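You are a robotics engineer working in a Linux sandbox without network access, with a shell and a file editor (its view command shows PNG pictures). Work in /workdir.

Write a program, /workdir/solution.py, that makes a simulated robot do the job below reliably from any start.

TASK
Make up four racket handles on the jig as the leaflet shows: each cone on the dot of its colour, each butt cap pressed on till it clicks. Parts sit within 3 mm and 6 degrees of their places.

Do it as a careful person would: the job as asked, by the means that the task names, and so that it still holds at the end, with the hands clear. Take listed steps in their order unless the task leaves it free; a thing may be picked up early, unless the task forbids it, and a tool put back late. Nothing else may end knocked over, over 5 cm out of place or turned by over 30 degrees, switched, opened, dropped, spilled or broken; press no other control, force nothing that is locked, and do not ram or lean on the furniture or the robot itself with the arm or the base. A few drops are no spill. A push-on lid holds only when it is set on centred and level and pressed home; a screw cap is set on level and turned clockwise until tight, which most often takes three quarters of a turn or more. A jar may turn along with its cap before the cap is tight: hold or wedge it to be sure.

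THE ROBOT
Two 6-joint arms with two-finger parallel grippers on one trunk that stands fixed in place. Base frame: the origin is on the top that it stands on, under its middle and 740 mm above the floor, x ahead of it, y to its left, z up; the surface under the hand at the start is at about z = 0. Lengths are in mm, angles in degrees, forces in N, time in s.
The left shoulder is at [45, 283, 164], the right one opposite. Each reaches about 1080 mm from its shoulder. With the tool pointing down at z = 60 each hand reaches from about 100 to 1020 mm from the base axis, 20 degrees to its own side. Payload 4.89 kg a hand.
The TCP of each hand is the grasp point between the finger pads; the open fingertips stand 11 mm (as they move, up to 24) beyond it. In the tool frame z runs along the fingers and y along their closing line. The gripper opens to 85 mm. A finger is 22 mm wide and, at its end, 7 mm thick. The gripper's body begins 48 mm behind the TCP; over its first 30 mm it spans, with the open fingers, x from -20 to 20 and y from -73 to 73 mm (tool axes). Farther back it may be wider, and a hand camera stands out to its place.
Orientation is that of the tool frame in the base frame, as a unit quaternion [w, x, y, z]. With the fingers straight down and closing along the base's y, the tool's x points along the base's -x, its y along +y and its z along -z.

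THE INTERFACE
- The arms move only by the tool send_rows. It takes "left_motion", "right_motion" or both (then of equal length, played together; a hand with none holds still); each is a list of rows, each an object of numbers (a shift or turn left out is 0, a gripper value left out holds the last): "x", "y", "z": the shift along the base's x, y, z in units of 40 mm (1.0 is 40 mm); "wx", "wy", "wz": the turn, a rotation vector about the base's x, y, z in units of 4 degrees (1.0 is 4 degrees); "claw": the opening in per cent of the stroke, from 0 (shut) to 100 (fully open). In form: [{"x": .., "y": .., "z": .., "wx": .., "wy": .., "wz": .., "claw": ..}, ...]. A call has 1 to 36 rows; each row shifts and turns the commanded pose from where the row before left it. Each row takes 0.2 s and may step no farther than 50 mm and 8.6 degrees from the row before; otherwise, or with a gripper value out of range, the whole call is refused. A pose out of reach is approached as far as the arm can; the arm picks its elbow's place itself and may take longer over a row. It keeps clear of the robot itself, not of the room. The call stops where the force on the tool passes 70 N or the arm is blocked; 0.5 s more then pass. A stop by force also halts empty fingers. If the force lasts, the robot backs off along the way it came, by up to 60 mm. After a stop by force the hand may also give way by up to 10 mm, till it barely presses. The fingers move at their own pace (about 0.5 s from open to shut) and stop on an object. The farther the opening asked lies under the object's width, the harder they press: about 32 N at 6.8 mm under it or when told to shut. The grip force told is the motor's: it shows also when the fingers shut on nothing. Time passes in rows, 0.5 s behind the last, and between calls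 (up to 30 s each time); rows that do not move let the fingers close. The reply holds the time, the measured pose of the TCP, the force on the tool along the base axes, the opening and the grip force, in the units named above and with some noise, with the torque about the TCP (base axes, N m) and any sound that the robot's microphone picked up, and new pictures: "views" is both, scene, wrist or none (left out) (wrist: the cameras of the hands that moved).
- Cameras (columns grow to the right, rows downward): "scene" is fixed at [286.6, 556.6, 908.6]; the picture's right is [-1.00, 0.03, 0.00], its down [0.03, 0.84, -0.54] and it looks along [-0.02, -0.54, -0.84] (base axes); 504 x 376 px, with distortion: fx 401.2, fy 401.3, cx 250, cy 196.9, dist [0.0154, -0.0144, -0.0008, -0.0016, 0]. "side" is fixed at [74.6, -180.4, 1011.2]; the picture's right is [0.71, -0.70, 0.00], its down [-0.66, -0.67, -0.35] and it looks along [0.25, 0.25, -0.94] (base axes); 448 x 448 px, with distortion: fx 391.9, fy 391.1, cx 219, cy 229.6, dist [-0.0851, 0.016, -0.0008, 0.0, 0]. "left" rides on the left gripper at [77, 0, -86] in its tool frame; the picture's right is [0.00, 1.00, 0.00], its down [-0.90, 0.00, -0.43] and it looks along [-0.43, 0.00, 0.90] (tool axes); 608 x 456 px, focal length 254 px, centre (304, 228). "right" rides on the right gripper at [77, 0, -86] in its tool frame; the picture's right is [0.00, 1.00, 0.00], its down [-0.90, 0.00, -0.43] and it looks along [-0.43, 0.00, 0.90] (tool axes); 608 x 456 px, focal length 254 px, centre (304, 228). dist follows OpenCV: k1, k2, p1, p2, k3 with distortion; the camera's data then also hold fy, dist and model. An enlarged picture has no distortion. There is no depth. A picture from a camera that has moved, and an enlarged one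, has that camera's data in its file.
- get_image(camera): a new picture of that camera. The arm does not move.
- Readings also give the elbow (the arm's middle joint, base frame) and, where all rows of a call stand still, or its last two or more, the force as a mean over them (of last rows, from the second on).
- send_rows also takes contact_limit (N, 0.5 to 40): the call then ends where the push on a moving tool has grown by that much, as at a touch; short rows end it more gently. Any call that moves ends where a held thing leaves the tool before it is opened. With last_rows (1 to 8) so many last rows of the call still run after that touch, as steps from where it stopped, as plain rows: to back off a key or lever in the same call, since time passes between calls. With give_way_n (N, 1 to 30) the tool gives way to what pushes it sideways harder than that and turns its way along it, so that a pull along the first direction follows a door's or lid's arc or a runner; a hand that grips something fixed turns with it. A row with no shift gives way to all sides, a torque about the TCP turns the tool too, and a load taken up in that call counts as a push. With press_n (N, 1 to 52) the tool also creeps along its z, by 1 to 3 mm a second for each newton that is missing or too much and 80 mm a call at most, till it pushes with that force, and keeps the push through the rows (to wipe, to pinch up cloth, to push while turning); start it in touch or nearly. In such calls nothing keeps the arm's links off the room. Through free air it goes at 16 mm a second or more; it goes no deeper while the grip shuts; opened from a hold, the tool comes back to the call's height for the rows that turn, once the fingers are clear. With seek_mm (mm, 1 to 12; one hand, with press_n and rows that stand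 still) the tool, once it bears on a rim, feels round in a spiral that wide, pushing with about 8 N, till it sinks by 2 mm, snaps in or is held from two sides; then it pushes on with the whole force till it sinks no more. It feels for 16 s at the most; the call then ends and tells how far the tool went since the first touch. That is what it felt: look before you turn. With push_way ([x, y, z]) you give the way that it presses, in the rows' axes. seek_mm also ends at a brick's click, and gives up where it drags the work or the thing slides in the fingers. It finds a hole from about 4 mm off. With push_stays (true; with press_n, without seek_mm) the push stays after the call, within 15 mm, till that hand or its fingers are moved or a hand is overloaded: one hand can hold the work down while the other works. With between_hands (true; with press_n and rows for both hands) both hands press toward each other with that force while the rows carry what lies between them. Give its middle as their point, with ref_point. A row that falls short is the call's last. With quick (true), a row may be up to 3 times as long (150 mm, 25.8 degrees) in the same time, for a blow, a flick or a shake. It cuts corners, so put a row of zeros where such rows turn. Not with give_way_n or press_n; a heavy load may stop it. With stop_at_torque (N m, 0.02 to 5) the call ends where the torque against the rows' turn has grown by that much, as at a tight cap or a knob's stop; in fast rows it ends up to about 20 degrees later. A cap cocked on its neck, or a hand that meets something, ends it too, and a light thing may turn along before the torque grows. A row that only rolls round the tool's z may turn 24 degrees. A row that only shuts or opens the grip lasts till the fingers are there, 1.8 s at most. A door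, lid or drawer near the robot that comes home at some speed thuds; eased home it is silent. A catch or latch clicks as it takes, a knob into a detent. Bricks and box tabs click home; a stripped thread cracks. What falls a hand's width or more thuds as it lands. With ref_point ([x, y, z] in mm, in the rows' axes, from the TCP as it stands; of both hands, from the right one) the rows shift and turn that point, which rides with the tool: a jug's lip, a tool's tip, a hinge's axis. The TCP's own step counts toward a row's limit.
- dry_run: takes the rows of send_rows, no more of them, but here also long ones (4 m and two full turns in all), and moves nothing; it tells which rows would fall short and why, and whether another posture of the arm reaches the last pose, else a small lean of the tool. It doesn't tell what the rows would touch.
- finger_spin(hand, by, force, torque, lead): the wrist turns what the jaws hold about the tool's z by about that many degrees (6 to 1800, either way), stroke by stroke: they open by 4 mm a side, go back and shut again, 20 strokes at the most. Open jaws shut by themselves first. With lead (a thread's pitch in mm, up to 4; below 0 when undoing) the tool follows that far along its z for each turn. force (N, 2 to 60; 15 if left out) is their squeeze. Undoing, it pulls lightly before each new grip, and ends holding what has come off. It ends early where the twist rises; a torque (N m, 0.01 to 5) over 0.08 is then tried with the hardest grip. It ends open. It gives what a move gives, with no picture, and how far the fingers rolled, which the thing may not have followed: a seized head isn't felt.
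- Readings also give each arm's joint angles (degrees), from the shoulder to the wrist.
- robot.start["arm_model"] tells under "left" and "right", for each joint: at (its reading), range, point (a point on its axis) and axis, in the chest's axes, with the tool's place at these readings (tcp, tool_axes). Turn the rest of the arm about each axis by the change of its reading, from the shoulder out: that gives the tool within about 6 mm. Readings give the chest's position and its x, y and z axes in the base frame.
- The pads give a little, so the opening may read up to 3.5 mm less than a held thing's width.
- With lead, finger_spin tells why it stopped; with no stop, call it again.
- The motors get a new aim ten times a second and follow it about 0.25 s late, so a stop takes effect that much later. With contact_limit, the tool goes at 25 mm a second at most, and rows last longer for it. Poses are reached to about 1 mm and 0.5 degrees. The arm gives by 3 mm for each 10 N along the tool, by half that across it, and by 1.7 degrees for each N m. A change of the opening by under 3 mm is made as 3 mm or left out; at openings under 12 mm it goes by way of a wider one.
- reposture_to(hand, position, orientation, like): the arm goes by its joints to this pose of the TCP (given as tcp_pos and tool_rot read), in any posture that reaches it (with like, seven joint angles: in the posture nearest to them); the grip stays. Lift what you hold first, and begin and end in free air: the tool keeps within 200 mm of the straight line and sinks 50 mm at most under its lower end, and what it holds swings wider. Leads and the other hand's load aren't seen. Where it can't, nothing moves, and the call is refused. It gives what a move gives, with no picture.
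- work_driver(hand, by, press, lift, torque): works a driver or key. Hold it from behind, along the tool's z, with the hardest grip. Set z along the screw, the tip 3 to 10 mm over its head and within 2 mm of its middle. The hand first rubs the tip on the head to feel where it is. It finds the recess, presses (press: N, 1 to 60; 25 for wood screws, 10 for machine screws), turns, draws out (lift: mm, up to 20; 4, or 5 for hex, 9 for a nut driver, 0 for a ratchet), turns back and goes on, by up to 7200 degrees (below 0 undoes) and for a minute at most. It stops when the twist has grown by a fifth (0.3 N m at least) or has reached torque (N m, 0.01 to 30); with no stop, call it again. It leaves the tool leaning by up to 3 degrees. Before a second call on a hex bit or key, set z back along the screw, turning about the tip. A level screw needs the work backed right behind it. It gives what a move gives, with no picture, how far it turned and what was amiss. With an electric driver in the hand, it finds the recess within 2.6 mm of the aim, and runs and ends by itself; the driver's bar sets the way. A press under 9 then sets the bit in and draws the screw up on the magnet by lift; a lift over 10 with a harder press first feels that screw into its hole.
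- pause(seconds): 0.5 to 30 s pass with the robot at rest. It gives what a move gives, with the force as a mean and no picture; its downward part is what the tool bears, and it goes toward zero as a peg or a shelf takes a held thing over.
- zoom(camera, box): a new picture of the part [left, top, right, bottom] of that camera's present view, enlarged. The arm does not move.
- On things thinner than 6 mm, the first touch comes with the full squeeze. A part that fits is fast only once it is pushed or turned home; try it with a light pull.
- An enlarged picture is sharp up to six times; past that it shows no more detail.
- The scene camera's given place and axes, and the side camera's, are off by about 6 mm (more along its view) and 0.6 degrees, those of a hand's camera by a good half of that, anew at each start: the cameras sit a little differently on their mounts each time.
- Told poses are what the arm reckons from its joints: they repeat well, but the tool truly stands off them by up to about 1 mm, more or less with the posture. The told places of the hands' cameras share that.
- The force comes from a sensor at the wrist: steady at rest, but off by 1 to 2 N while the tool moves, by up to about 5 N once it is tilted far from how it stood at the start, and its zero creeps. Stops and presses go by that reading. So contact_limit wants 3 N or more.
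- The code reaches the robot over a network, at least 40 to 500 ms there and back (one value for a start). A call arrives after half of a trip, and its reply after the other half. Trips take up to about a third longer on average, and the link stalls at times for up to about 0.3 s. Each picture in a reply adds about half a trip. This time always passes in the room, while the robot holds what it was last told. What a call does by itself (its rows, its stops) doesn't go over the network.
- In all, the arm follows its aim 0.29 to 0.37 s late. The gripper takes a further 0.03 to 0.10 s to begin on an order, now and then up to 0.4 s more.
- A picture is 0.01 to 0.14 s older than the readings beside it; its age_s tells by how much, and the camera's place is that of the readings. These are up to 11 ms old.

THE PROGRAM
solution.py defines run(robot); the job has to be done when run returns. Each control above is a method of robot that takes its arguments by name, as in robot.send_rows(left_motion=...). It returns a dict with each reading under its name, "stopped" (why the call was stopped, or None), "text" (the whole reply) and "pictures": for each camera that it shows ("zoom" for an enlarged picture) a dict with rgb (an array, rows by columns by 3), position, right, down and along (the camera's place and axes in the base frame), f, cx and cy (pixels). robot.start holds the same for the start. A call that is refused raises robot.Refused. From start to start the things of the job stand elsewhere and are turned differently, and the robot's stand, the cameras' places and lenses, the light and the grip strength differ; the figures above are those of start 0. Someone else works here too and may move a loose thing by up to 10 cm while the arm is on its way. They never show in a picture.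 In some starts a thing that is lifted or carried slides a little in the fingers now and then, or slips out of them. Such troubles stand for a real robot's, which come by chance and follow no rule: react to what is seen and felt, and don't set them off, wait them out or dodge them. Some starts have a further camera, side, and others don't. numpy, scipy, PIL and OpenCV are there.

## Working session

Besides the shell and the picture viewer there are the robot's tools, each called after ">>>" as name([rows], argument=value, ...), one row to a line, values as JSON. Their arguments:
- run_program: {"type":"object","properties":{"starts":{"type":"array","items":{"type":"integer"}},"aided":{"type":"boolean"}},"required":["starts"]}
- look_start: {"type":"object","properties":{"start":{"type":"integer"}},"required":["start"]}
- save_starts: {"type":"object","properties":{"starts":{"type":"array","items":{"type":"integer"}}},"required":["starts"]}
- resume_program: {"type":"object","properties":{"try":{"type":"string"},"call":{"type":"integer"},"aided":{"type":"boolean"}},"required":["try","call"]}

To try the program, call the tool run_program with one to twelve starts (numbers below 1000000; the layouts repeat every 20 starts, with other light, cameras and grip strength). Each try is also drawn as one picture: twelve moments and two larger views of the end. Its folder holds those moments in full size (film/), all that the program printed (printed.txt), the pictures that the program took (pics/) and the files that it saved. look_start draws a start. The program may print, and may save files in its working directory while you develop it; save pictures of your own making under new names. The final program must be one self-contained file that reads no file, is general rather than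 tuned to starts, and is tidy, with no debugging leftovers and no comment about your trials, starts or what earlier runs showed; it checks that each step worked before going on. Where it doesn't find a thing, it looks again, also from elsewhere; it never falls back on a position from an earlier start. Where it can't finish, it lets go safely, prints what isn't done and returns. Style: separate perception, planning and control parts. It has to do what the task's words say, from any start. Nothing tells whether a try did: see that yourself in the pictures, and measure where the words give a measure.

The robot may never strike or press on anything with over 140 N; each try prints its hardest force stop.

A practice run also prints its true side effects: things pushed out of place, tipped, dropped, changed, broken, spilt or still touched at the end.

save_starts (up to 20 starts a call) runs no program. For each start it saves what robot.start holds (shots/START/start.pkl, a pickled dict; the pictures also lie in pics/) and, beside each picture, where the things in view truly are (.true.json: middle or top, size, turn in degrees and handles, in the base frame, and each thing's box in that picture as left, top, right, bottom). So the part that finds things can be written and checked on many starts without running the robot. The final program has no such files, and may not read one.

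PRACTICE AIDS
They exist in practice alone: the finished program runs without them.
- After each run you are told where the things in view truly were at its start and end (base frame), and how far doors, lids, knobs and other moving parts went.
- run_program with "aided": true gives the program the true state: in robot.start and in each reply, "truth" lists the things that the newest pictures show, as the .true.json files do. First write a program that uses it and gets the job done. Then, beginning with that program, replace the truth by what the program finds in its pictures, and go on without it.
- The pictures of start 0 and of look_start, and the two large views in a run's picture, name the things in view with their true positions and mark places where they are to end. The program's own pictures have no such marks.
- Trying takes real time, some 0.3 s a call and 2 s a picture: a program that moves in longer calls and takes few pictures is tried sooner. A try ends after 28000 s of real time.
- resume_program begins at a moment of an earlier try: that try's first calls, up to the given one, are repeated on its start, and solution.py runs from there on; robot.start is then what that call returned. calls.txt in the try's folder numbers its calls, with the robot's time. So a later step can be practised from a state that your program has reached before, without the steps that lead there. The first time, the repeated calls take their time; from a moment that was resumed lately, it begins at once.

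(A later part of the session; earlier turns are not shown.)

```bash
cd /workdir && ls -la . src dev && cat src/a_model.py
```

```text
.:
total 96
drwxr-xr-x  9 agent agent  4096 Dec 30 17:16 .
drwxr-xr-x 22 root  root   4096 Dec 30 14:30 ..
drwxr-xr-x  2 agent agent  4096 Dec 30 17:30 dev
-rw-r--r--  1 agent agent   606 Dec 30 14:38 mont.py
drwxr-xr-x  2 agent agent  4096 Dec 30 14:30 pics
drwxr-xr-x 19 agent agent  4096 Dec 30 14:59 runs
drwxr-xr-x 21 agent agent  4096 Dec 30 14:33 shots
-rw-r--r--  1 agent agent  3652 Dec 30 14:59 solution.py
drwxr-xr-x  2 agent agent  4096 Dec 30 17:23 src
-rw-r--r--  1 agent agent 47440 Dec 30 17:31 src_all.py
drwxr-xr-x  3 agent agent  4096 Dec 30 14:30 start0
-rw-r--r--  1 agent agent   768 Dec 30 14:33 tab.py
drwxr-xr-x  2 agent agent  4096 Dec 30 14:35 v

dev:
total 72
drwxr-xr-x 2 agent agent 4096 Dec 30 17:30 .
drwxr-xr-x 9 agent agent 4096 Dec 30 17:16 ..
-rw-r--r-- 1 agent agent 2376 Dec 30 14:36 base.py
-rw-r--r-- 1 agent agent  176 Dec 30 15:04 cal0_left.npy
-rw-r--r-- 1 agent agent  176 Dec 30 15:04 cal0_right.npy
-rw-r--r-- 1 agent agent 2410 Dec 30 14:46 geo1.py
-rw-r--r-- 1 agent agent 1611 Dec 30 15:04 geo2.py
-rw-r--r-- 1 agent agent 1540 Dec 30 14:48 geo3.py
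-rw-r--r-- 1 agent agent  630 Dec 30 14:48 geo4.py
-rw-r--r-- 1 agent agent 1254 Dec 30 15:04 geo5.py
-rw-r--r-- 1 agent agent 1078 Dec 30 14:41 kin.py
-rw-r--r-- 1 agent agent 1159 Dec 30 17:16 lib.py
-rw-r--r-- 1 agent agent 1847 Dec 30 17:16 p1.py
-rw-r--r-- 1 agent agent 1061 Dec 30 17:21 p2.py
-rw-r--r-- 1 agent agent 1764 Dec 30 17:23 p3.py
-rw-r--r-- 1 agent agent  493 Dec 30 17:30 p4.py
-rw-r--r-- 1 agent agent 1427 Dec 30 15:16 stat1.py
-rw-r--r-- 1 agent agent  448 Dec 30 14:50 truth.py

src:
total 60
drwxr-xr-x 2 agent agent  4096 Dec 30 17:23 .
drwxr-xr-x 9 agent agent  4096 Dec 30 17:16 ..
-rw-r--r-- 1 agent agent 10397 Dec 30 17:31 a_model.py
-rw-r--r-- 1 agent agent 22133 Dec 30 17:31 b_perception.py
-rw-r--r-- 1 agent agent 14910 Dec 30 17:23 c_planning.py
"""Makes up four racket handles on the jig: the cones, then the handles, then the butt caps.

Lengths are in mm. A pose is a 4 x 4 matrix in the base frame. The frame of a part lies in the
middle of the end that goes on first, with z along its axis and x and y square to its flats.
"""
from dataclasses import dataclass, field, replace
from functools import lru_cache
from itertools import product

import cv2
import numpy as np
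from scipy.sparse.csgraph import dijkstra
from scipy.spatial.transform import Rotation

# ======================================================================================
# Model: poses, shapes and what is known of the bench
# ======================================================================================

SIDES = {"right": -1, "left": 1}
COLOURS = ("green", "red", "blue", "yellow")
JIG_TOP, PIN_TOP, BOARD_TOP = 26.0, 121.0, 8.0
STATIONS = (-105.0, -35.0, 35.0, 105.0)
DOT_RADIUS = 21.15
DOWN = np.diag([-1.0, 1.0, -1.0, 1.0])


class Trouble(Exception):
    """A step did not go as planned."""


def shift(x=0.0, y=0.0, z=0.0):
    pose = np.eye(4)
    pose[:3, 3] = x, y, z
    return pose


def turn(x=0.0, y=0.0, z=0.0):
    """The pose that turns by a rotation vector, given in degrees."""
    pose = np.eye(4)
    pose[:3, :3] = cv2.Rodrigues(np.radians([x, y, z]))[0]
    return pose


def inverse(pose):
    return np.linalg.inv(pose)


def carry(pose, points):
    """Points as one pose, or each of a stack of poses, places them."""
    return points @ np.swapaxes(pose[..., :3, :3], -1, -2) + pose[..., None, :3, 3]


def difference(start, end):
    """The shift and the rotation vector (degrees) that lead from one pose to another."""
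    rotation = Rotation.from_matrix(end[:3, :3] @ start[:3, :3].T)
    return end[:3, 3] - start[:3, 3], rotation.as_rotvec(degrees=True)


def length(vectors):
    return np.linalg.norm(vectors, axis=-1)


def lean(axis):
    """Degrees between a direction and straight up."""
    return np.degrees(np.arccos(np.clip(axis[..., 2], -1, 1)))


def heading(pose):
    return np.degrees(np.arctan2(pose[1, 0], pose[0, 0]))


def ring(radius, z, sides=40, x=0.0, y=0.0):
    """Corners of a level polygon; the radius is that of its flats."""
    angles = (np.arange(sides) + 0.5) * 2 * np.pi / sides
    reach = radius / np.cos(np.pi / sides)
    return np.c_[x + reach * np.cos(angles), y + reach * np.sin(angles), np.full(sides, z)]


class Piece:
    """A convex piece of a shape, bounded by a box or by a cylinder along z."""

    def __init__(self, corners, cylinder):
        self.corners, self.cylinder = corners, cylinder
        self.middle = (corners.max(0) + corners.min(0)) / 2
        self.half = (corners.max(0) - corners.min(0)) / 2
        self.radius = length((corners - self.middle)[:, :2]).max()

    def distance(self, points):
        over = np.abs(points - self.middle)
        if self.cylinder:
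            over = np.stack([length(over[..., :2]) - self.radius, over[..., 2] - self.half[2]], -1)
        else:
            over = over - self.half
        return length(np.maximum(over, 0)) + np.minimum(over.max(-1), 0)

    def skin(self, spacing):
        """Points spread over the piece's bounds."""
        counts = np.ceil(2 * self.half / spacing).astype(int) + 1
        if self.cylinder:
            levels = np.linspace(-self.half[2], self.half[2], counts[2])
            return self.middle + np.vstack([ring(0.93 * self.radius, z, 8) for z in levels])
        grid = np.array(list(product(*(np.linspace(-1, 1, n) for n in counts))))
        return self.middle + grid[np.abs(grid).max(1) == 1] * self.half


def block(xs, ys, zs):
    return Piece(np.array(list(product(xs, ys, zs)), float), cylinder=False)


def lathe(profile, sides=40, x=0.0, y=0.0):
    """A piece made of rings, each given as (z, radius)."""
    return Piece(np.vstack([ring(r, z, sides, x, y) for z, r in profile]), cylinder=True)


def peg(x, y, top):
    return lathe([(0, 4), (top, 4)], 12, x, y)


@dataclass(eq=False)
class Shape:
    name: str
    body: list                                  # the pieces that make its outline
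    extras: list = field(default_factory=list)  # pins, pegs and rims
    spots: list = field(default_factory=list)   # rings of another colour on its top
    tone: str = None                            # its colour, if all of its kind share one
    symmetry: int = 180                         # degrees about z that leave it as it was
    tilts: tuple = (0,)                         # the tilts that it can rest at

    def __post_init__(self):
        self.corners = np.vstack([piece.corners for piece in self.body])
        self.size = np.ptp(self.corners, axis=0)
        self.middle = (self.corners.max(0) + self.corners.min(0)) / 2
        self.pieces = self.body + self.extras
        self.width, self.top = self.size[:2].min(), self.corners[:, 2].max()


def board(name, half, pegs, peg_top):
    rims = [block((end * half, end * (half - 5)), (-75, 75), (0, 13)) for end in (-1, 1)]
    return Shape(name, [block((-half, half), (-75, 75), (0, BOARD_TOP))],
                 extras=rims + [peg(x, y, peg_top) for x, y in pegs], tone="brown")


CONE = Shape("cone", [lathe([(0, 6.25), (19.5, 8.6)]),
                      lathe([(19.5, 8.6), (37, 12.6), (49.2, 12.7)])],
             symmetry=15, tilts=(0, 80, 180))
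HANDLE = Shape("handle", [lathe([(11.5, 12), (148.5, 12), (150, 10.6)], 8),
                          lathe([(0, 8.75), (11.5, 8.75)])],
               tone="wood", symmetry=45, tilts=(0, 90))
CAP = Shape("butt cap", [lathe([(0, 14.4), (13.7, 14.6), (15, 13.5)], 8)],
            spots=[ring(8, 15.1)], tone="dark", symmetry=45, tilts=(0, 22, 90, 180))
JIG = Shape("jig", [block((-143.6, 143.6), (-34.1, 34.1), (JIG_TOP - 0.5, JIG_TOP))],
            extras=[block((-145, 145), (-35, 35), (0, JIG_TOP))]
            + [peg(x, 0, PIN_TOP) for x in STATIONS],
            spots=[ring(DOT_RADIUS, JIG_TOP, x=x) for x in STATIONS], tone="grey")
DOTS = Shape("dots", [lathe([(JIG_TOP, DOT_RADIUS + 2)], x=x) for x in STATIONS])
TRAY_PEGS = list(product((8, 88), (-36, 36)))
TRAY = board("cone board", 130, TRAY_PEGS, 33)
RACK = board("handle board", 85, product((-40, 40), (-36, 36)), 43)
LEAFLET = Shape("leaflet", [block((0, 330), (-225, 225), (-150, 0))])
LEAFLET_SLOPE = 54
POST = Shape("post", [block((-75, 85), (-45, 45), (0, 100))])

PARTS = (CONE, HANDLE, CAP)                      # in the order of the leaflet
SEAT = {CONE: JIG_TOP, HANDLE: 64.0, CAP: 203.5}  # height of a part's frame once it is home
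MOUTH = {CONE: PIN_TOP, HANDLE: PIN_TOP, CAP: 214.0}  # ... and where it begins to go on


@dataclass(eq=False)
class Thing:
    shape: Shape
    pose: np.ndarray
    colour: str = None
    score: float = 0.0

    @property
    def tone(self):
        return self.colour or self.shape.tone

    @property
    def centre(self):
        return carry(self.pose, self.shape.middle)[0]

    @property
    def tilt(self):
        return lean(self.pose[:3, 2])

    @property
    def label(self):
        return f"{self.colour} {self.shape.name}" if self.colour else self.shape.name

    def distance(self, points):
        local = (points - self.pose[:3, 3]) @ self.pose[:3, :3]
        return np.min([piece.distance(local) for piece in self.shape.pieces], axis=0)

    def variants(self):
        """All poses in which it would look as it does."""
        return np.array([self.pose @ turn(z=angle) for angle in range(0, 360, self.shape.symmetry)])


def rod(start, end, radius):
    """A cylinder that encloses the capsule between two points."""
    span = length(end - start)
    pose = shift(*start)
    pose[:3, :3] = Rotation.align_vectors([end - start], [[0, 0, 1]])[0].as_matrix()
    return Thing(Shape("rod", [lathe([(-radius, radius), (span + radius, radius)], 12)]), pose)


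def fingertip(opening):
    """How far the fingertips stand beyond the TCP."""
    return np.sqrt(57.15 ** 2 - (opening / 2 - 4.9) ** 2) - 32.5


@lru_cache(maxsize=None)
def gripper(opening):
    """The gripper in the tool frame: its body is the fingers' ends, the rest are extras."""
    inner, tip = opening / 2, fingertip(opening)
    ends, rest = [], [block((-20, 20), (-30, 30), (-80, -48)),
                      block((36, 96), (-23, 23), (-120, -76)),
                      block((-54, -26), (-23, 23), (-120, -80))]
    for side in (-1, 1):
        def span(near, far):
            return side * near, side * far
        ends += [block((-11, 11), span(inner, inner + 7.2), (tip - 37.5, tip)),
                 block((-8, 8), span(inner + 7.2, inner + 13.5), (tip - 40, tip - 6.5))]
        rest += [block((-17, 17), span(inner + 2, inner + 24), (tip - 55, tip - 38)),
                 block((-19, 19), span(inner, min(inner + 40, 74)), (tip - 75, tip - 52)),
                 block((-19, 19), span(28, 62 + inner / 3.5), (-98, tip - 75))]
    return Shape("gripper", ends, rest)


class Bench:
    """What is known of the bench and of how far the job has come."""

    def __init__(self):
        self.low = self.high = None   # corners (x, y) of the free top
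        self.clutter = []
        self.jig = None
        self.dots = None              # the colour of each station
        self.boards = []
        self.loose = []
        self.seated = set()           # (shape, station)
        self.clicked = set()          # stations whose cap has clicked

    def seat(self, shape, station):
        """The part as it stands once it is home."""
        pose = self.jig.pose @ shift(STATIONS[station], 0, SEAT[shape])
        return Thing(shape, pose, self.dots[station] if shape is CONE else None)

    def assembly(self):
        return [self.seat(shape, station) for shape in PARTS for station in range(len(STATIONS))
                if (shape, station) in self.seated]

    def things(self):
        jig = [self.jig] + self.assembly() if self.jig else []
        return [Thing(POST, np.eye(4))] + self.clutter + jig + self.boards + self.loose

    def ground(self, points):
        """The height of what a thing would rest on at these places."""
        height = np.zeros(points.shape[:-1])
        for thing in self.boards + ([self.jig] if self.jig else []):
            local = (points[..., :2] - thing.pose[:2, 3]) @ thing.pose[:2, :2]
            height[(np.abs(local) < thing.shape.size[:2] / 2).all(-1)] = thing.shape.top
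        return height
```

```bash
cd /workdir && cat src/b_perception.py
```

```text
# ======================================================================================
# Perception: finding the shapes in the pictures of the hand cameras
# ======================================================================================

def ramp(value, zero, one):
    return np.clip((value - zero) / (one - zero), 0, 1)


# How much a pixel is of a tone, from a = log(red / green), b = log(green / blue) and the
# brightness, all three relative to the bench top.
TONES = {
    "top": lambda a, b, light: ramp(np.hypot(a, b / 2), 0.09, 0.05),
    "red": lambda a, b, light: ramp(a - b, 0.25, 0.55) * ramp(a, 0.15, 0.35),
    "green": lambda a, b, light: ramp(np.minimum(-a, b + 0.3), 0.2, 0.45),
    "blue": lambda a, b, light: (0.3 * ramp(-a - b, 0, 0.25) * ramp(a, 0.1, 0)
                                 + 0.7 * ramp(np.minimum(0.1 - a, -b), 0.3, 0.48)),
    "yellow": lambda a, b, light: ramp(b - 1.5 * a, 0.15, 0.4) * ramp(a, -0.3, -0.15),
    "wood": lambda a, b, light: (ramp(a, 0.025, 0.085) * ramp(a, 0.22, 0.15)
                                 * ramp(b, 0, 0.06) * ramp(b, 0.5, 0.35)),
    "brown": lambda a, b, light: ramp(a, 0.08, 0.17) * ramp(a, 0.5, 0.35) * ramp(b, 0, 0.1),
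    "grey": lambda a, b, light: ramp(np.hypot(a + 0.11, b + 0.24), 0.22, 0.1),
    "dark": lambda a, b, light: ((0.6 * ramp(light, 0.75, 0.45) + 0.4 * ramp(light, 0.4, 0.1))
                                 * ramp(a + b, 0.3, 0.05) * ramp(np.hypot(a, b + 0.15), 0.65, 0.45)),
    "vivid": lambda a, b, light: ramp(np.hypot(a, b), 0.45, 0.6),
}


def sample(image, pixels):
    """Values of a picture at (column, row) places; zero outside it."""
    places = np.resize(np.clip(pixels - 0.5, -9, 9999), (pixels.size // 512 + 1, 256, 2))
    values = cv2.remap(image, places.astype(np.float32), None, cv2.INTER_LINEAR)
    values = values.reshape(-1, *image.shape[2:])[:pixels.size // 2]
    return values.reshape(pixels.shape[:-1] + image.shape[2:])


class Camera:
    """What has been learnt of a hand camera: its colour balance and the error of its mount."""

    def __init__(self):
        self.balance = None
        self.mount = np.eye(4)


class View:
    """A picture with its geometry. The masks are things that hide what lies behind them."""

    def __init__(self, picture, camera, masks=(), whole=None):
        self.camera, self.masks = camera, list(masks)
        self.f, self.principal = picture["f"], np.array([picture["cx"], picture["cy"]])
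        self.told = shift(*picture["position"])
        axes = np.array([picture["right"], picture["down"], picture["along"]])
        self.told[:3, :3] = Rotation.from_matrix(axes.T).as_matrix()
        rgb = cv2.GaussianBlur(picture["rgb"].astype(np.float32), (0, 0), 0.8)
        self.size = np.array(rgb.shape[1::-1])
        if camera.balance is None:
            camera.balance = self.bench_colour(rgb)
        rgb /= camera.balance
        rgb /= self.exposure(rgb, whole)
        self.light = rgb.mean(2)
        logs = np.log(rgb + 0.03)
        self.a, self.b = logs[..., 0] - logs[..., 1], logs[..., 1] - logs[..., 2]
        self.contrast = np.dstack([self.light, np.diff(rgb, axis=2) * np.float32([5, 2])])
        self.tones = {}

    def bench_colour(self, rgb):
        """The commonest colour of the top in front of the robot."""
        pixels = self.project(grid((100, -450), (420, 450), 8).reshape(-1, 3))
        colours = sample(rgb, pixels)
        colours = colours[colours.min(1) > 0]
        hues = np.diff(np.log(colours), axis=1)
        usual = np.median(hues, axis=0)
        for _ in range(5):
            alike = np.abs(hues - usual).max(1) < 0.06
            usual = hues[alike].mean(0)
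        return np.median(colours[alike], axis=0).astype(np.float32)

    def exposure(self, rgb, whole):
        """The brightness of the bench top; an enlargement takes it from its whole picture."""
        light = rgb.mean(2)
        if whole is None:
            hues = np.diff(np.log(rgb + 0.03), axis=2)
            return np.percentile(light[np.abs(hues).max(2) < 0.06], 70)
        pixels = grid((4, 4), self.size - 4, 8)[..., :2]
        same = (pixels - self.principal) * whole.f / self.f + whole.principal
        return np.median(sample(light, pixels) / (sample(whole.light, same) + 1e-3))

    @property
    def eye(self):
        return self.told @ self.camera.mount

    def tone(self, name):
        if name not in self.tones:
            self.tones[name] = TONES[name](self.a, self.b, self.light).astype(np.float32)
        return self.tones[name]

    def pixels(self, points):
        """Where points of the camera's own frame show."""
        return points[..., :2] / np.maximum(points[..., 2:], 1) * self.f + self.principal

    def project(self, points):
        eye = self.eye
        return self.pixels((points - eye[:3, 3]) @ eye[:3, :3])

    def scale(self, point):
        """Pixels to the mm at a point."""
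        return self.f / max((point - self.eye[:3, 3]) @ self.eye[:3, 2], 1)

    def open_area(self, others=(), behind=None):
        """One where no mask and none of the other things shows (in front of `behind`, if given)."""
        area = np.ones(self.size[::-1], np.uint8)
        eye = self.eye
        for thing in self.masks + list(others):
            for piece in thing.shape.pieces:
                if behind is not None and thing in others and not self.hides(thing, piece, behind):
                    continue
                corners = carry(inverse(eye) @ thing.pose, piece.corners)
                corners = corners[corners[:, 2] > 10]
                if len(corners) > 2:
                    hull = cv2.convexHull(np.round(self.pixels(corners) - 0.5).astype(np.int32))
                    cv2.fillConvexPoly(area, hull, 0)
        border = 1 + 2 * int(np.ceil(self.f / 300))
        return cv2.erode(area, np.ones((border, border), np.uint8)).astype(np.float32)

    @staticmethod
    def hides(thing, piece, other):
        """Whether a piece reaches high enough to hide some of another thing from above."""
        return carry(thing.pose, piece.corners)[:, 2].max() > other.centre[2] + 2


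def grid(low, high, step):
    """Points on the plane z = 0, rows along y and columns along x."""
    x, y = np.meshgrid(np.arange(low[0], high[0], step), np.arange(low[1], high[1], step))
    return np.stack([x, y, np.zeros_like(x)], -1).astype(float)


def trace(corners, pixels, count):
    """Points round the convex hull of projected corners, their outward normals, and the hull."""
    order = cv2.convexHull(pixels.astype(np.float32), returnPoints=False)[:, 0]
    corners, pixels = corners[order], pixels[order]
    sides = np.roll(pixels, -1, 0) - pixels
    spans = length(sides) + 1e-9
    normals = sides[:, ::-1] * (1, -1) / spans[:, None]
    normals *= np.sign(np.sum(normals * (pixels - pixels.mean(0))))
    ends = np.cumsum(spans)
    along = (np.arange(count) + 0.5) * ends[-1] / count
    side = np.searchsorted(ends, along)
    share = 1 - (ends[side] - along) / spans[side]
    points = corners[side] + share[:, None] * (np.roll(corners, -1, 0) - corners)[side]
    return points, normals[side], (normals, np.sum(normals * pixels, 1))


def outline(view, shape, placed, count):
    """Edge points of a shape placed in the camera's frame, and normals that lead out of its tone."""
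    def pixels(points):
        return view.pixels(carry(placed, points))

    weights = np.array([piece.half.sum() for piece in shape.body])
    traces = [trace(piece.corners, pixels(piece.corners), int(count * weight / weights.sum()))
              for piece, weight in zip(shape.body, weights)]
    edges = []
    for points, normals, hull in traces:
        outer = np.ones(len(points), bool)
        for _, _, other in traces:
            if other is not hull:
                outer &= (pixels(points) @ other[0].T - other[1]).max(1) > -0.1
        edges.append((points[outer], normals[outer]))
    if placed[:3, 2] @ placed[:3, 3] < -0.3 * length(placed[:3, 3]):
        for spot in shape.spots:
            points, normals, _ = trace(spot, pixels(spot), count // 2)
            edges.append((points, -normals))
    return np.vstack([e[0] for e in edges]), np.vstack([e[1] for e in edges])


def find_edges(view, tone, pixels, normals, reach, depth):
    """For each point the offset along its normal of the edge where the tone ends, and its worth.

    `reach` is how far off the edge is expected, `depth` how far to either side the tone is read.
    """
    step = max(0.5, reach / 6)
    pad = int(np.ceil(depth / step))
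    half = int(np.ceil(2.5 * reach / step)) + pad + 2
    offsets = np.arange(-half, half + 1) * step
    lines = pixels[:, None] + offsets[:, None] * normals[:, None]
    member = sample(view.tone(tone), lines)
    gate = np.clip(member[:, :-2 * pad] - member[:, 2 * pad:], 0, 0.5) * 2
    slope = np.sum(np.gradient(sample(view.contrast, lines), axis=1) ** 2, -1)
    offsets, slope = offsets[pad:-pad], slope[:, pad:-pad]
    best = (gate * np.sqrt(slope) * np.exp(-0.5 * (offsets / reach) ** 2)).argmax(1)
    weights = slope * np.exp(-0.5 * ((offsets - offsets[best, None]) / max(step, 1.2)) ** 2) + 1e-12
    return weights @ offsets / weights.sum(1), gate[np.arange(len(best)), best]


def adjust(sightings, shape, tone, spread, reach):
    """The parameters that lay a shape's outline on the edges of some pictures.

    A sighting is (view, open area, function from the parameters to the shape's pose in the
    camera's frame). The parameters are expected near zero, within their `spread`.
    """
    spread = np.append(spread, 0.35)   # the last one takes up the blur's swelling of the outline
    values = np.zeros(len(spread))
    for reach_now in np.geomspace(reach, 0.3, 12):
        normal, pull = np.diag(spread ** -2.0), -values * spread ** -2.0
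        for view, area, place in sightings:
            placed = place(values)
            scale = view.f / max(carry(placed, shape.middle)[0, 2], 1)
            points, normals = outline(view, shape, placed, 110)
            pixels = view.pixels(carry(placed, points))
            width = max(reach_now * scale, 1.2)
            offsets, worth = find_edges(view, tone, pixels, normals, width, np.clip(0.7 * scale, 2, 6))
            slopes = np.ones((len(points), len(values)))
            for i, nudge in enumerate(np.eye(len(values))[:-1] * 0.01):
                moved = view.pixels(carry(place(values + nudge), points))
                slopes[:, i] = np.sum((moved - pixels) * normals, 1) / 0.01
            errors = offsets - values[-1]
            weights = worth * sample(area, pixels) / (1 + (1.2 * errors / width) ** 2) ** 2
            weights *= 12 / len(points) / max(0.35, 0.06 * scale, width / 12) ** 2
            normal += slopes.T @ (weights[:, None] * slopes)
            pull += slopes.T @ (weights * errors)
        values += np.linalg.solve(normal, pull)
    return values[:-1]


def support(view, area, thing):
    """How well a picture bears a thing out, from 0 to 1, and the share of it that is in sight."""
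    placed = inverse(view.eye) @ thing.pose
    points, normals = outline(view, thing.shape, placed, 110)
    pixels = view.pixels(carry(placed, points))
    scale = view.scale(thing.centre)
    depth, slack = np.clip(0.7 * scale, 2, 6), max(1.3, 0.45 * scale)
    offsets, worth = find_edges(view, thing.tone, pixels, normals, 1.5 * slack, depth)
    in_sight = sample(area, pixels) > 0.5
    borne_out = in_sight & (worth > 0.3) & (np.abs(offsets) < slack)
    inside, outside = (sample(view.tone(thing.tone), pixels + way * depth * normals) for way in (-1, 1))
    blended = in_sight & ~borne_out & (np.minimum(inside, outside) > 0.4)
    share = borne_out.sum() / max(in_sight.sum() - 0.6 * blended.sum(), 25)
    return share * ramp(np.percentile(inside * in_sight, 90), 0.3, 0.5), in_sight.mean()


def fit(view, area, thing, spread, reach, axes=np.eye(4), pivot=None):
    """The thing at the pose near its own that suits a picture best, with that pose's score.

    `spread` tells how far it may shift (mm) along and turn (degrees) about the given axes.
    """
    frame = axes.copy()
    frame[:3, 3] = thing.centre if pivot is None else pivot
    to_camera, own = inverse(view.eye) @ frame, inverse(frame) @ thing.pose

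    def moved(values):
        return shift(*values[:3]) @ turn(*values[3:6]) @ own

    values = adjust([(view, area, lambda v: to_camera @ moved(v))], thing.shape, thing.tone,
                    np.maximum(spread, 0.01), reach)
    fitted = replace(thing, pose=frame @ moved(values))
    fitted.score = support(view, area, fitted)[0]
    return fitted


def attitudes(shape, tilt):
    """The ways in which a shape can rest at a tilt, each on z = 0 with its middle over the origin."""
    if tilt % 180:
        angles = range(0, 360, 45 if tilt < 45 else 10)
    else:
        angles = range(0, shape.symmetry, 15 if shape in PARTS else 3)
    tilted = turn(y=tilt) @ shift(*-shape.middle)
    lowest = min(carry(tilted, piece.corners)[:, 2].min() for piece in shape.pieces)
    return [shift(z=-lowest) @ turn(z=angle) @ tilted for angle in angles]


def guesses(view, area, sought, tilt, places, band):
    """Rough poses, best first, at which the tone fills the outline and stops outside it."""
    shape, tone = sought.shape, view.tone(sought.tone)
    poses = attitudes(shape, tilt)
    centres = places + carry(poses[0], shape.middle)[0]
    pixels = view.project(centres)
    blur = max(int(0.7 * shape.width * view.scale(centres.mean(0))), 1)
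    likely = sample(cv2.blur(ramp(tone, 0.3, 0.5) * area, (blur, blur)), pixels) > 0.15
    places = places[likely]
    tiles = np.floor(places[:, :2] / max(90, 2 * shape.width)) @ (1, 1000)
    found = []
    for tile in np.unique(tiles):
        group = places[tiles == tile]
        middle = group.mean(0)
        scores = []
        for pose in poses:
            points, normals = outline(view, shape, inverse(view.eye) @ shift(*middle) @ pose, 36)
            pixels = view.project(carry(pose, points) + group[:, None])
            across = normals * max(band * view.scale(middle), 1.5)
            drop = sample(tone, pixels - across) - sample(tone, pixels + across)
            scores.append((drop * sample(area, pixels)).mean(1))
        found += [replace(sought, pose=shift(*place) @ poses[best], score=score) for place, best, score
                  in zip(group, np.argmax(scores, 0), np.max(scores, 0)) if score > 0.15]
    return sorted(found, key=lambda thing: -thing.score)


def resting_spread(shape, free_height=0.0):
    """How far a thing that rests on the bench may be off a rough pose."""
    tilt = 12 if shape is CAP else 1.5 if shape in PARTS else 0
    return np.array([8, 8, free_height, tilt, tilt, 20])


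def search(view, area, sought, low, high, ground, tilts, most):
    """Up to so many things like the one sought for each tilt, between two corners of the bench."""
    band = np.clip(sought.shape.width / 10, 2.5, 7)
    places = grid(low, high, band).reshape(-1, 3)
    places[:, 2] = ground(places)
    found = []
    for tilt in tilts:
        rough = guesses(view, area, sought, tilt, places, band)
        for _ in range(most):
            if rough:
                thing = fit(view, area, rough[0], resting_spread(sought.shape), band)
                thing.score *= ramp(support(view, area, thing)[1], 0.3, 0.7)
                found.append(thing)
                apart = rough[0].distance(np.array([other.centre for other in rough])) > 6
                rough = [other for other, keep in zip(rough, apart) if keep]
    return found


def merit(thing):
    """A thing's score, less a little for attitudes that are seldom met."""
    return thing.score - 0.12 * (thing.tilt > 45)


def choose(views, areas, found, most):
    """The best of the things found, judged in all pictures, none of them inside another."""
    for thing in found:
        votes = []
        for view, area in zip(views, areas):
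            if support(view, area, thing)[1] > 0.6:
                votes.append(fit(view, area, thing, resting_spread(thing.shape), 5).score)
        thing.score = (2 * thing.score + sum(votes)) / (2 + len(votes))
    chosen = []
    for thing in sorted(found, key=merit, reverse=True):
        if len(chosen) < most and thing.score > 0.4 and all(
                min(other.distance(thing.centre), thing.distance(other.centre)) > 6 for other in chosen):
            chosen.append(thing)
    return chosen


def find_all(views, sought, most, bench, known, ground):
    """Looks all over the bench for things like the one sought; the known ones are passed over."""
    areas = [view.open_area(known) for view in views]
    found, chosen = [], []
    for tilts in (sought.shape.tilts[:1], sought.shape.tilts[1:]):
        if sum(thing.score > 0.75 for thing in chosen) < most:
            for view, area in zip(views, areas):
                more = search(view, area, sought, bench.low, bench.high, ground, tilts, most + 1)
                found += [thing for thing in more if thing.score > 0.4]
            chosen = choose(views, areas, [replace(thing) for thing in found], most)
    return chosen


def top_maps(views, tone, places):
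    """For each picture, where on the bench's plane a tone shows, and where the picture sees it."""
    pixels = [view.project(places) for view in views]
    return (np.array([sample(view.tone(tone), at) > 0.5 for view, at in zip(views, pixels)]),
            np.array([sample(view.open_area(), at) > 0.5 for view, at in zip(views, pixels)]))


def patches(mask, places, least):
    """The connected patches of a map that have at least so many cells, the largest first."""
    square = np.ones((4, 4), np.uint8)
    count, labels = cv2.connectedComponents(cv2.morphologyEx(mask.astype(np.uint8), cv2.MORPH_OPEN, square))
    found = [places[labels == label][:, :2] for label in range(1, count)]
    return sorted((patch for patch in found if len(patch) >= least), key=len, reverse=True)


def measure_room(views, bench):
    """Finds how far the top reaches, and the leaflet and the heaps of cloth on it."""
    places = grid((-60, -900), (900, 900), 6)
    shows, seen = top_maps(views, "top", places)
    top = patches((shows & seen).any(0), places, 1500)
    if not top:
        raise Trouble("the bench top is not in sight")
    back, wall = np.percentile(top[0][:, 0], (0.2, 99.8))
    right, left = np.percentile(top[0][top[0][:, 0] < 0.7 * wall, 1], (0.2, 99.8))
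    bench.low, bench.high = np.array([back, right]), np.array([wall, left])
    on_top = ((places[..., :2] > bench.low) & (places[..., :2] < bench.high)).all(-1)
    bench.clutter = []
    shows, seen = top_maps(views, "grey", places)
    for sheet in patches((shows & seen).any(0) & on_top & (places[..., 0] > 250), places, 900)[:1]:
        front = sheet[sheet[:, 0] < sheet[:, 0].min() + 36]
        middle = (front[:, 1].min() + front[:, 1].max()) / 2
        bench.clutter.append(Thing(LEAFLET, shift(front[:, 0].min(), middle) @ turn(y=-LEAFLET_SLOPE)))
    shows, seen = top_maps(views, "vivid", places)
    for heap in patches((shows | ~seen).all(0) & (shows & seen).any(0) & on_top, places, 200):
        middle, size, angle = cv2.minAreaRect(heap.astype(np.float32))
        x, y = np.maximum(np.array(size) / 2 - 20, 10)
        bench.clutter.append(Thing(Shape("heap", [block((-x, x), (-y, y), (0, 90))]),
                                   shift(*middle) @ turn(z=angle)))


def nearest_variant(thing, pose):
    """The thing with that one of its like poses which is turned least from the given pose."""
    variants = thing.variants()
    return replace(thing, pose=variants[np.argmax(variants[:, :3, 0] @ pose[:3, 0])])


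def read_dots(views, jig):
    """The colour of each station's dot."""
    shares = np.zeros((len(STATIONS), len(COLOURS)))
    for view, (i, x), (j, colour) in product(views, enumerate(STATIONS), enumerate(COLOURS)):
        rim = view.project(carry(jig.pose, ring(0.75 * DOT_RADIUS, JIG_TOP, x=x)))
        shares[i, j] += sample(view.tone(colour), rim).mean()
    dots = [COLOURS[j] for j in shares.argmax(1)]
    if len(set(dots)) < len(dots):
        raise Trouble("the colours of the dots are not clear")
    return dots


def face_tray(views, tray, parts):
    """The cone board, turned so that its pegs lie where the pictures show something standing."""
    def evidence(pose):
        total = 0.0
        for view, (x, y) in product(views, TRAY_PEGS):
            pixels = view.project(carry(pose, np.vstack([ring(3, z, 8, x, y) for z in (17, 25, 33)])))
            if sample(areas[view], pixels).min() > 0.5:
                spread = np.std(np.log(sample(view.light, pixels) + 0.02))
                total += min(spread, 0.2) - 0.08
        return total

    areas = {view: view.open_area(parts) for view in views}
    return replace(tray, pose=max(tray.variants(), key=evidence))


def survey(wholes, tiles, bench):
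    """Takes stock of the whole bench from the pictures of the parked hands."""
    def flat(places):
        return 0.0

    measure_room(wholes, bench)
    fixed = [Thing(POST, np.eye(4))] + bench.clutter
    jigs = find_all(tiles, Thing(JIG, None), 1, bench, fixed, flat)
    if not jigs:
        raise Trouble("the jig is not in sight")
    bench.jig = nearest_variant(jigs[0], (bench.jig or jigs[0]).pose)
    bench.dots = bench.dots or read_dots(tiles, bench.jig)
    known = fixed + bench.assembly() + [Thing(DOTS, bench.jig.pose)]
    trays = find_all(tiles, Thing(TRAY, None), 1, bench, known, flat)
    bench.boards = trays + find_all(tiles, Thing(RACK, None), 1, bench, known + trays, flat)
    bench.loose = []
    for shape in PARTS:
        wanted = [bench.seat(shape, station).colour for station in range(len(STATIONS))
                  if (shape, station) not in bench.seated]
        for colour in dict.fromkeys(wanted):
            bench.loose += find_all(tiles, Thing(shape, None, colour), wanted.count(colour),
                                    bench, known, bench.ground)
    bench.boards[:len(trays)] = [face_tray(tiles, tray, bench.loose) for tray in trays]
```

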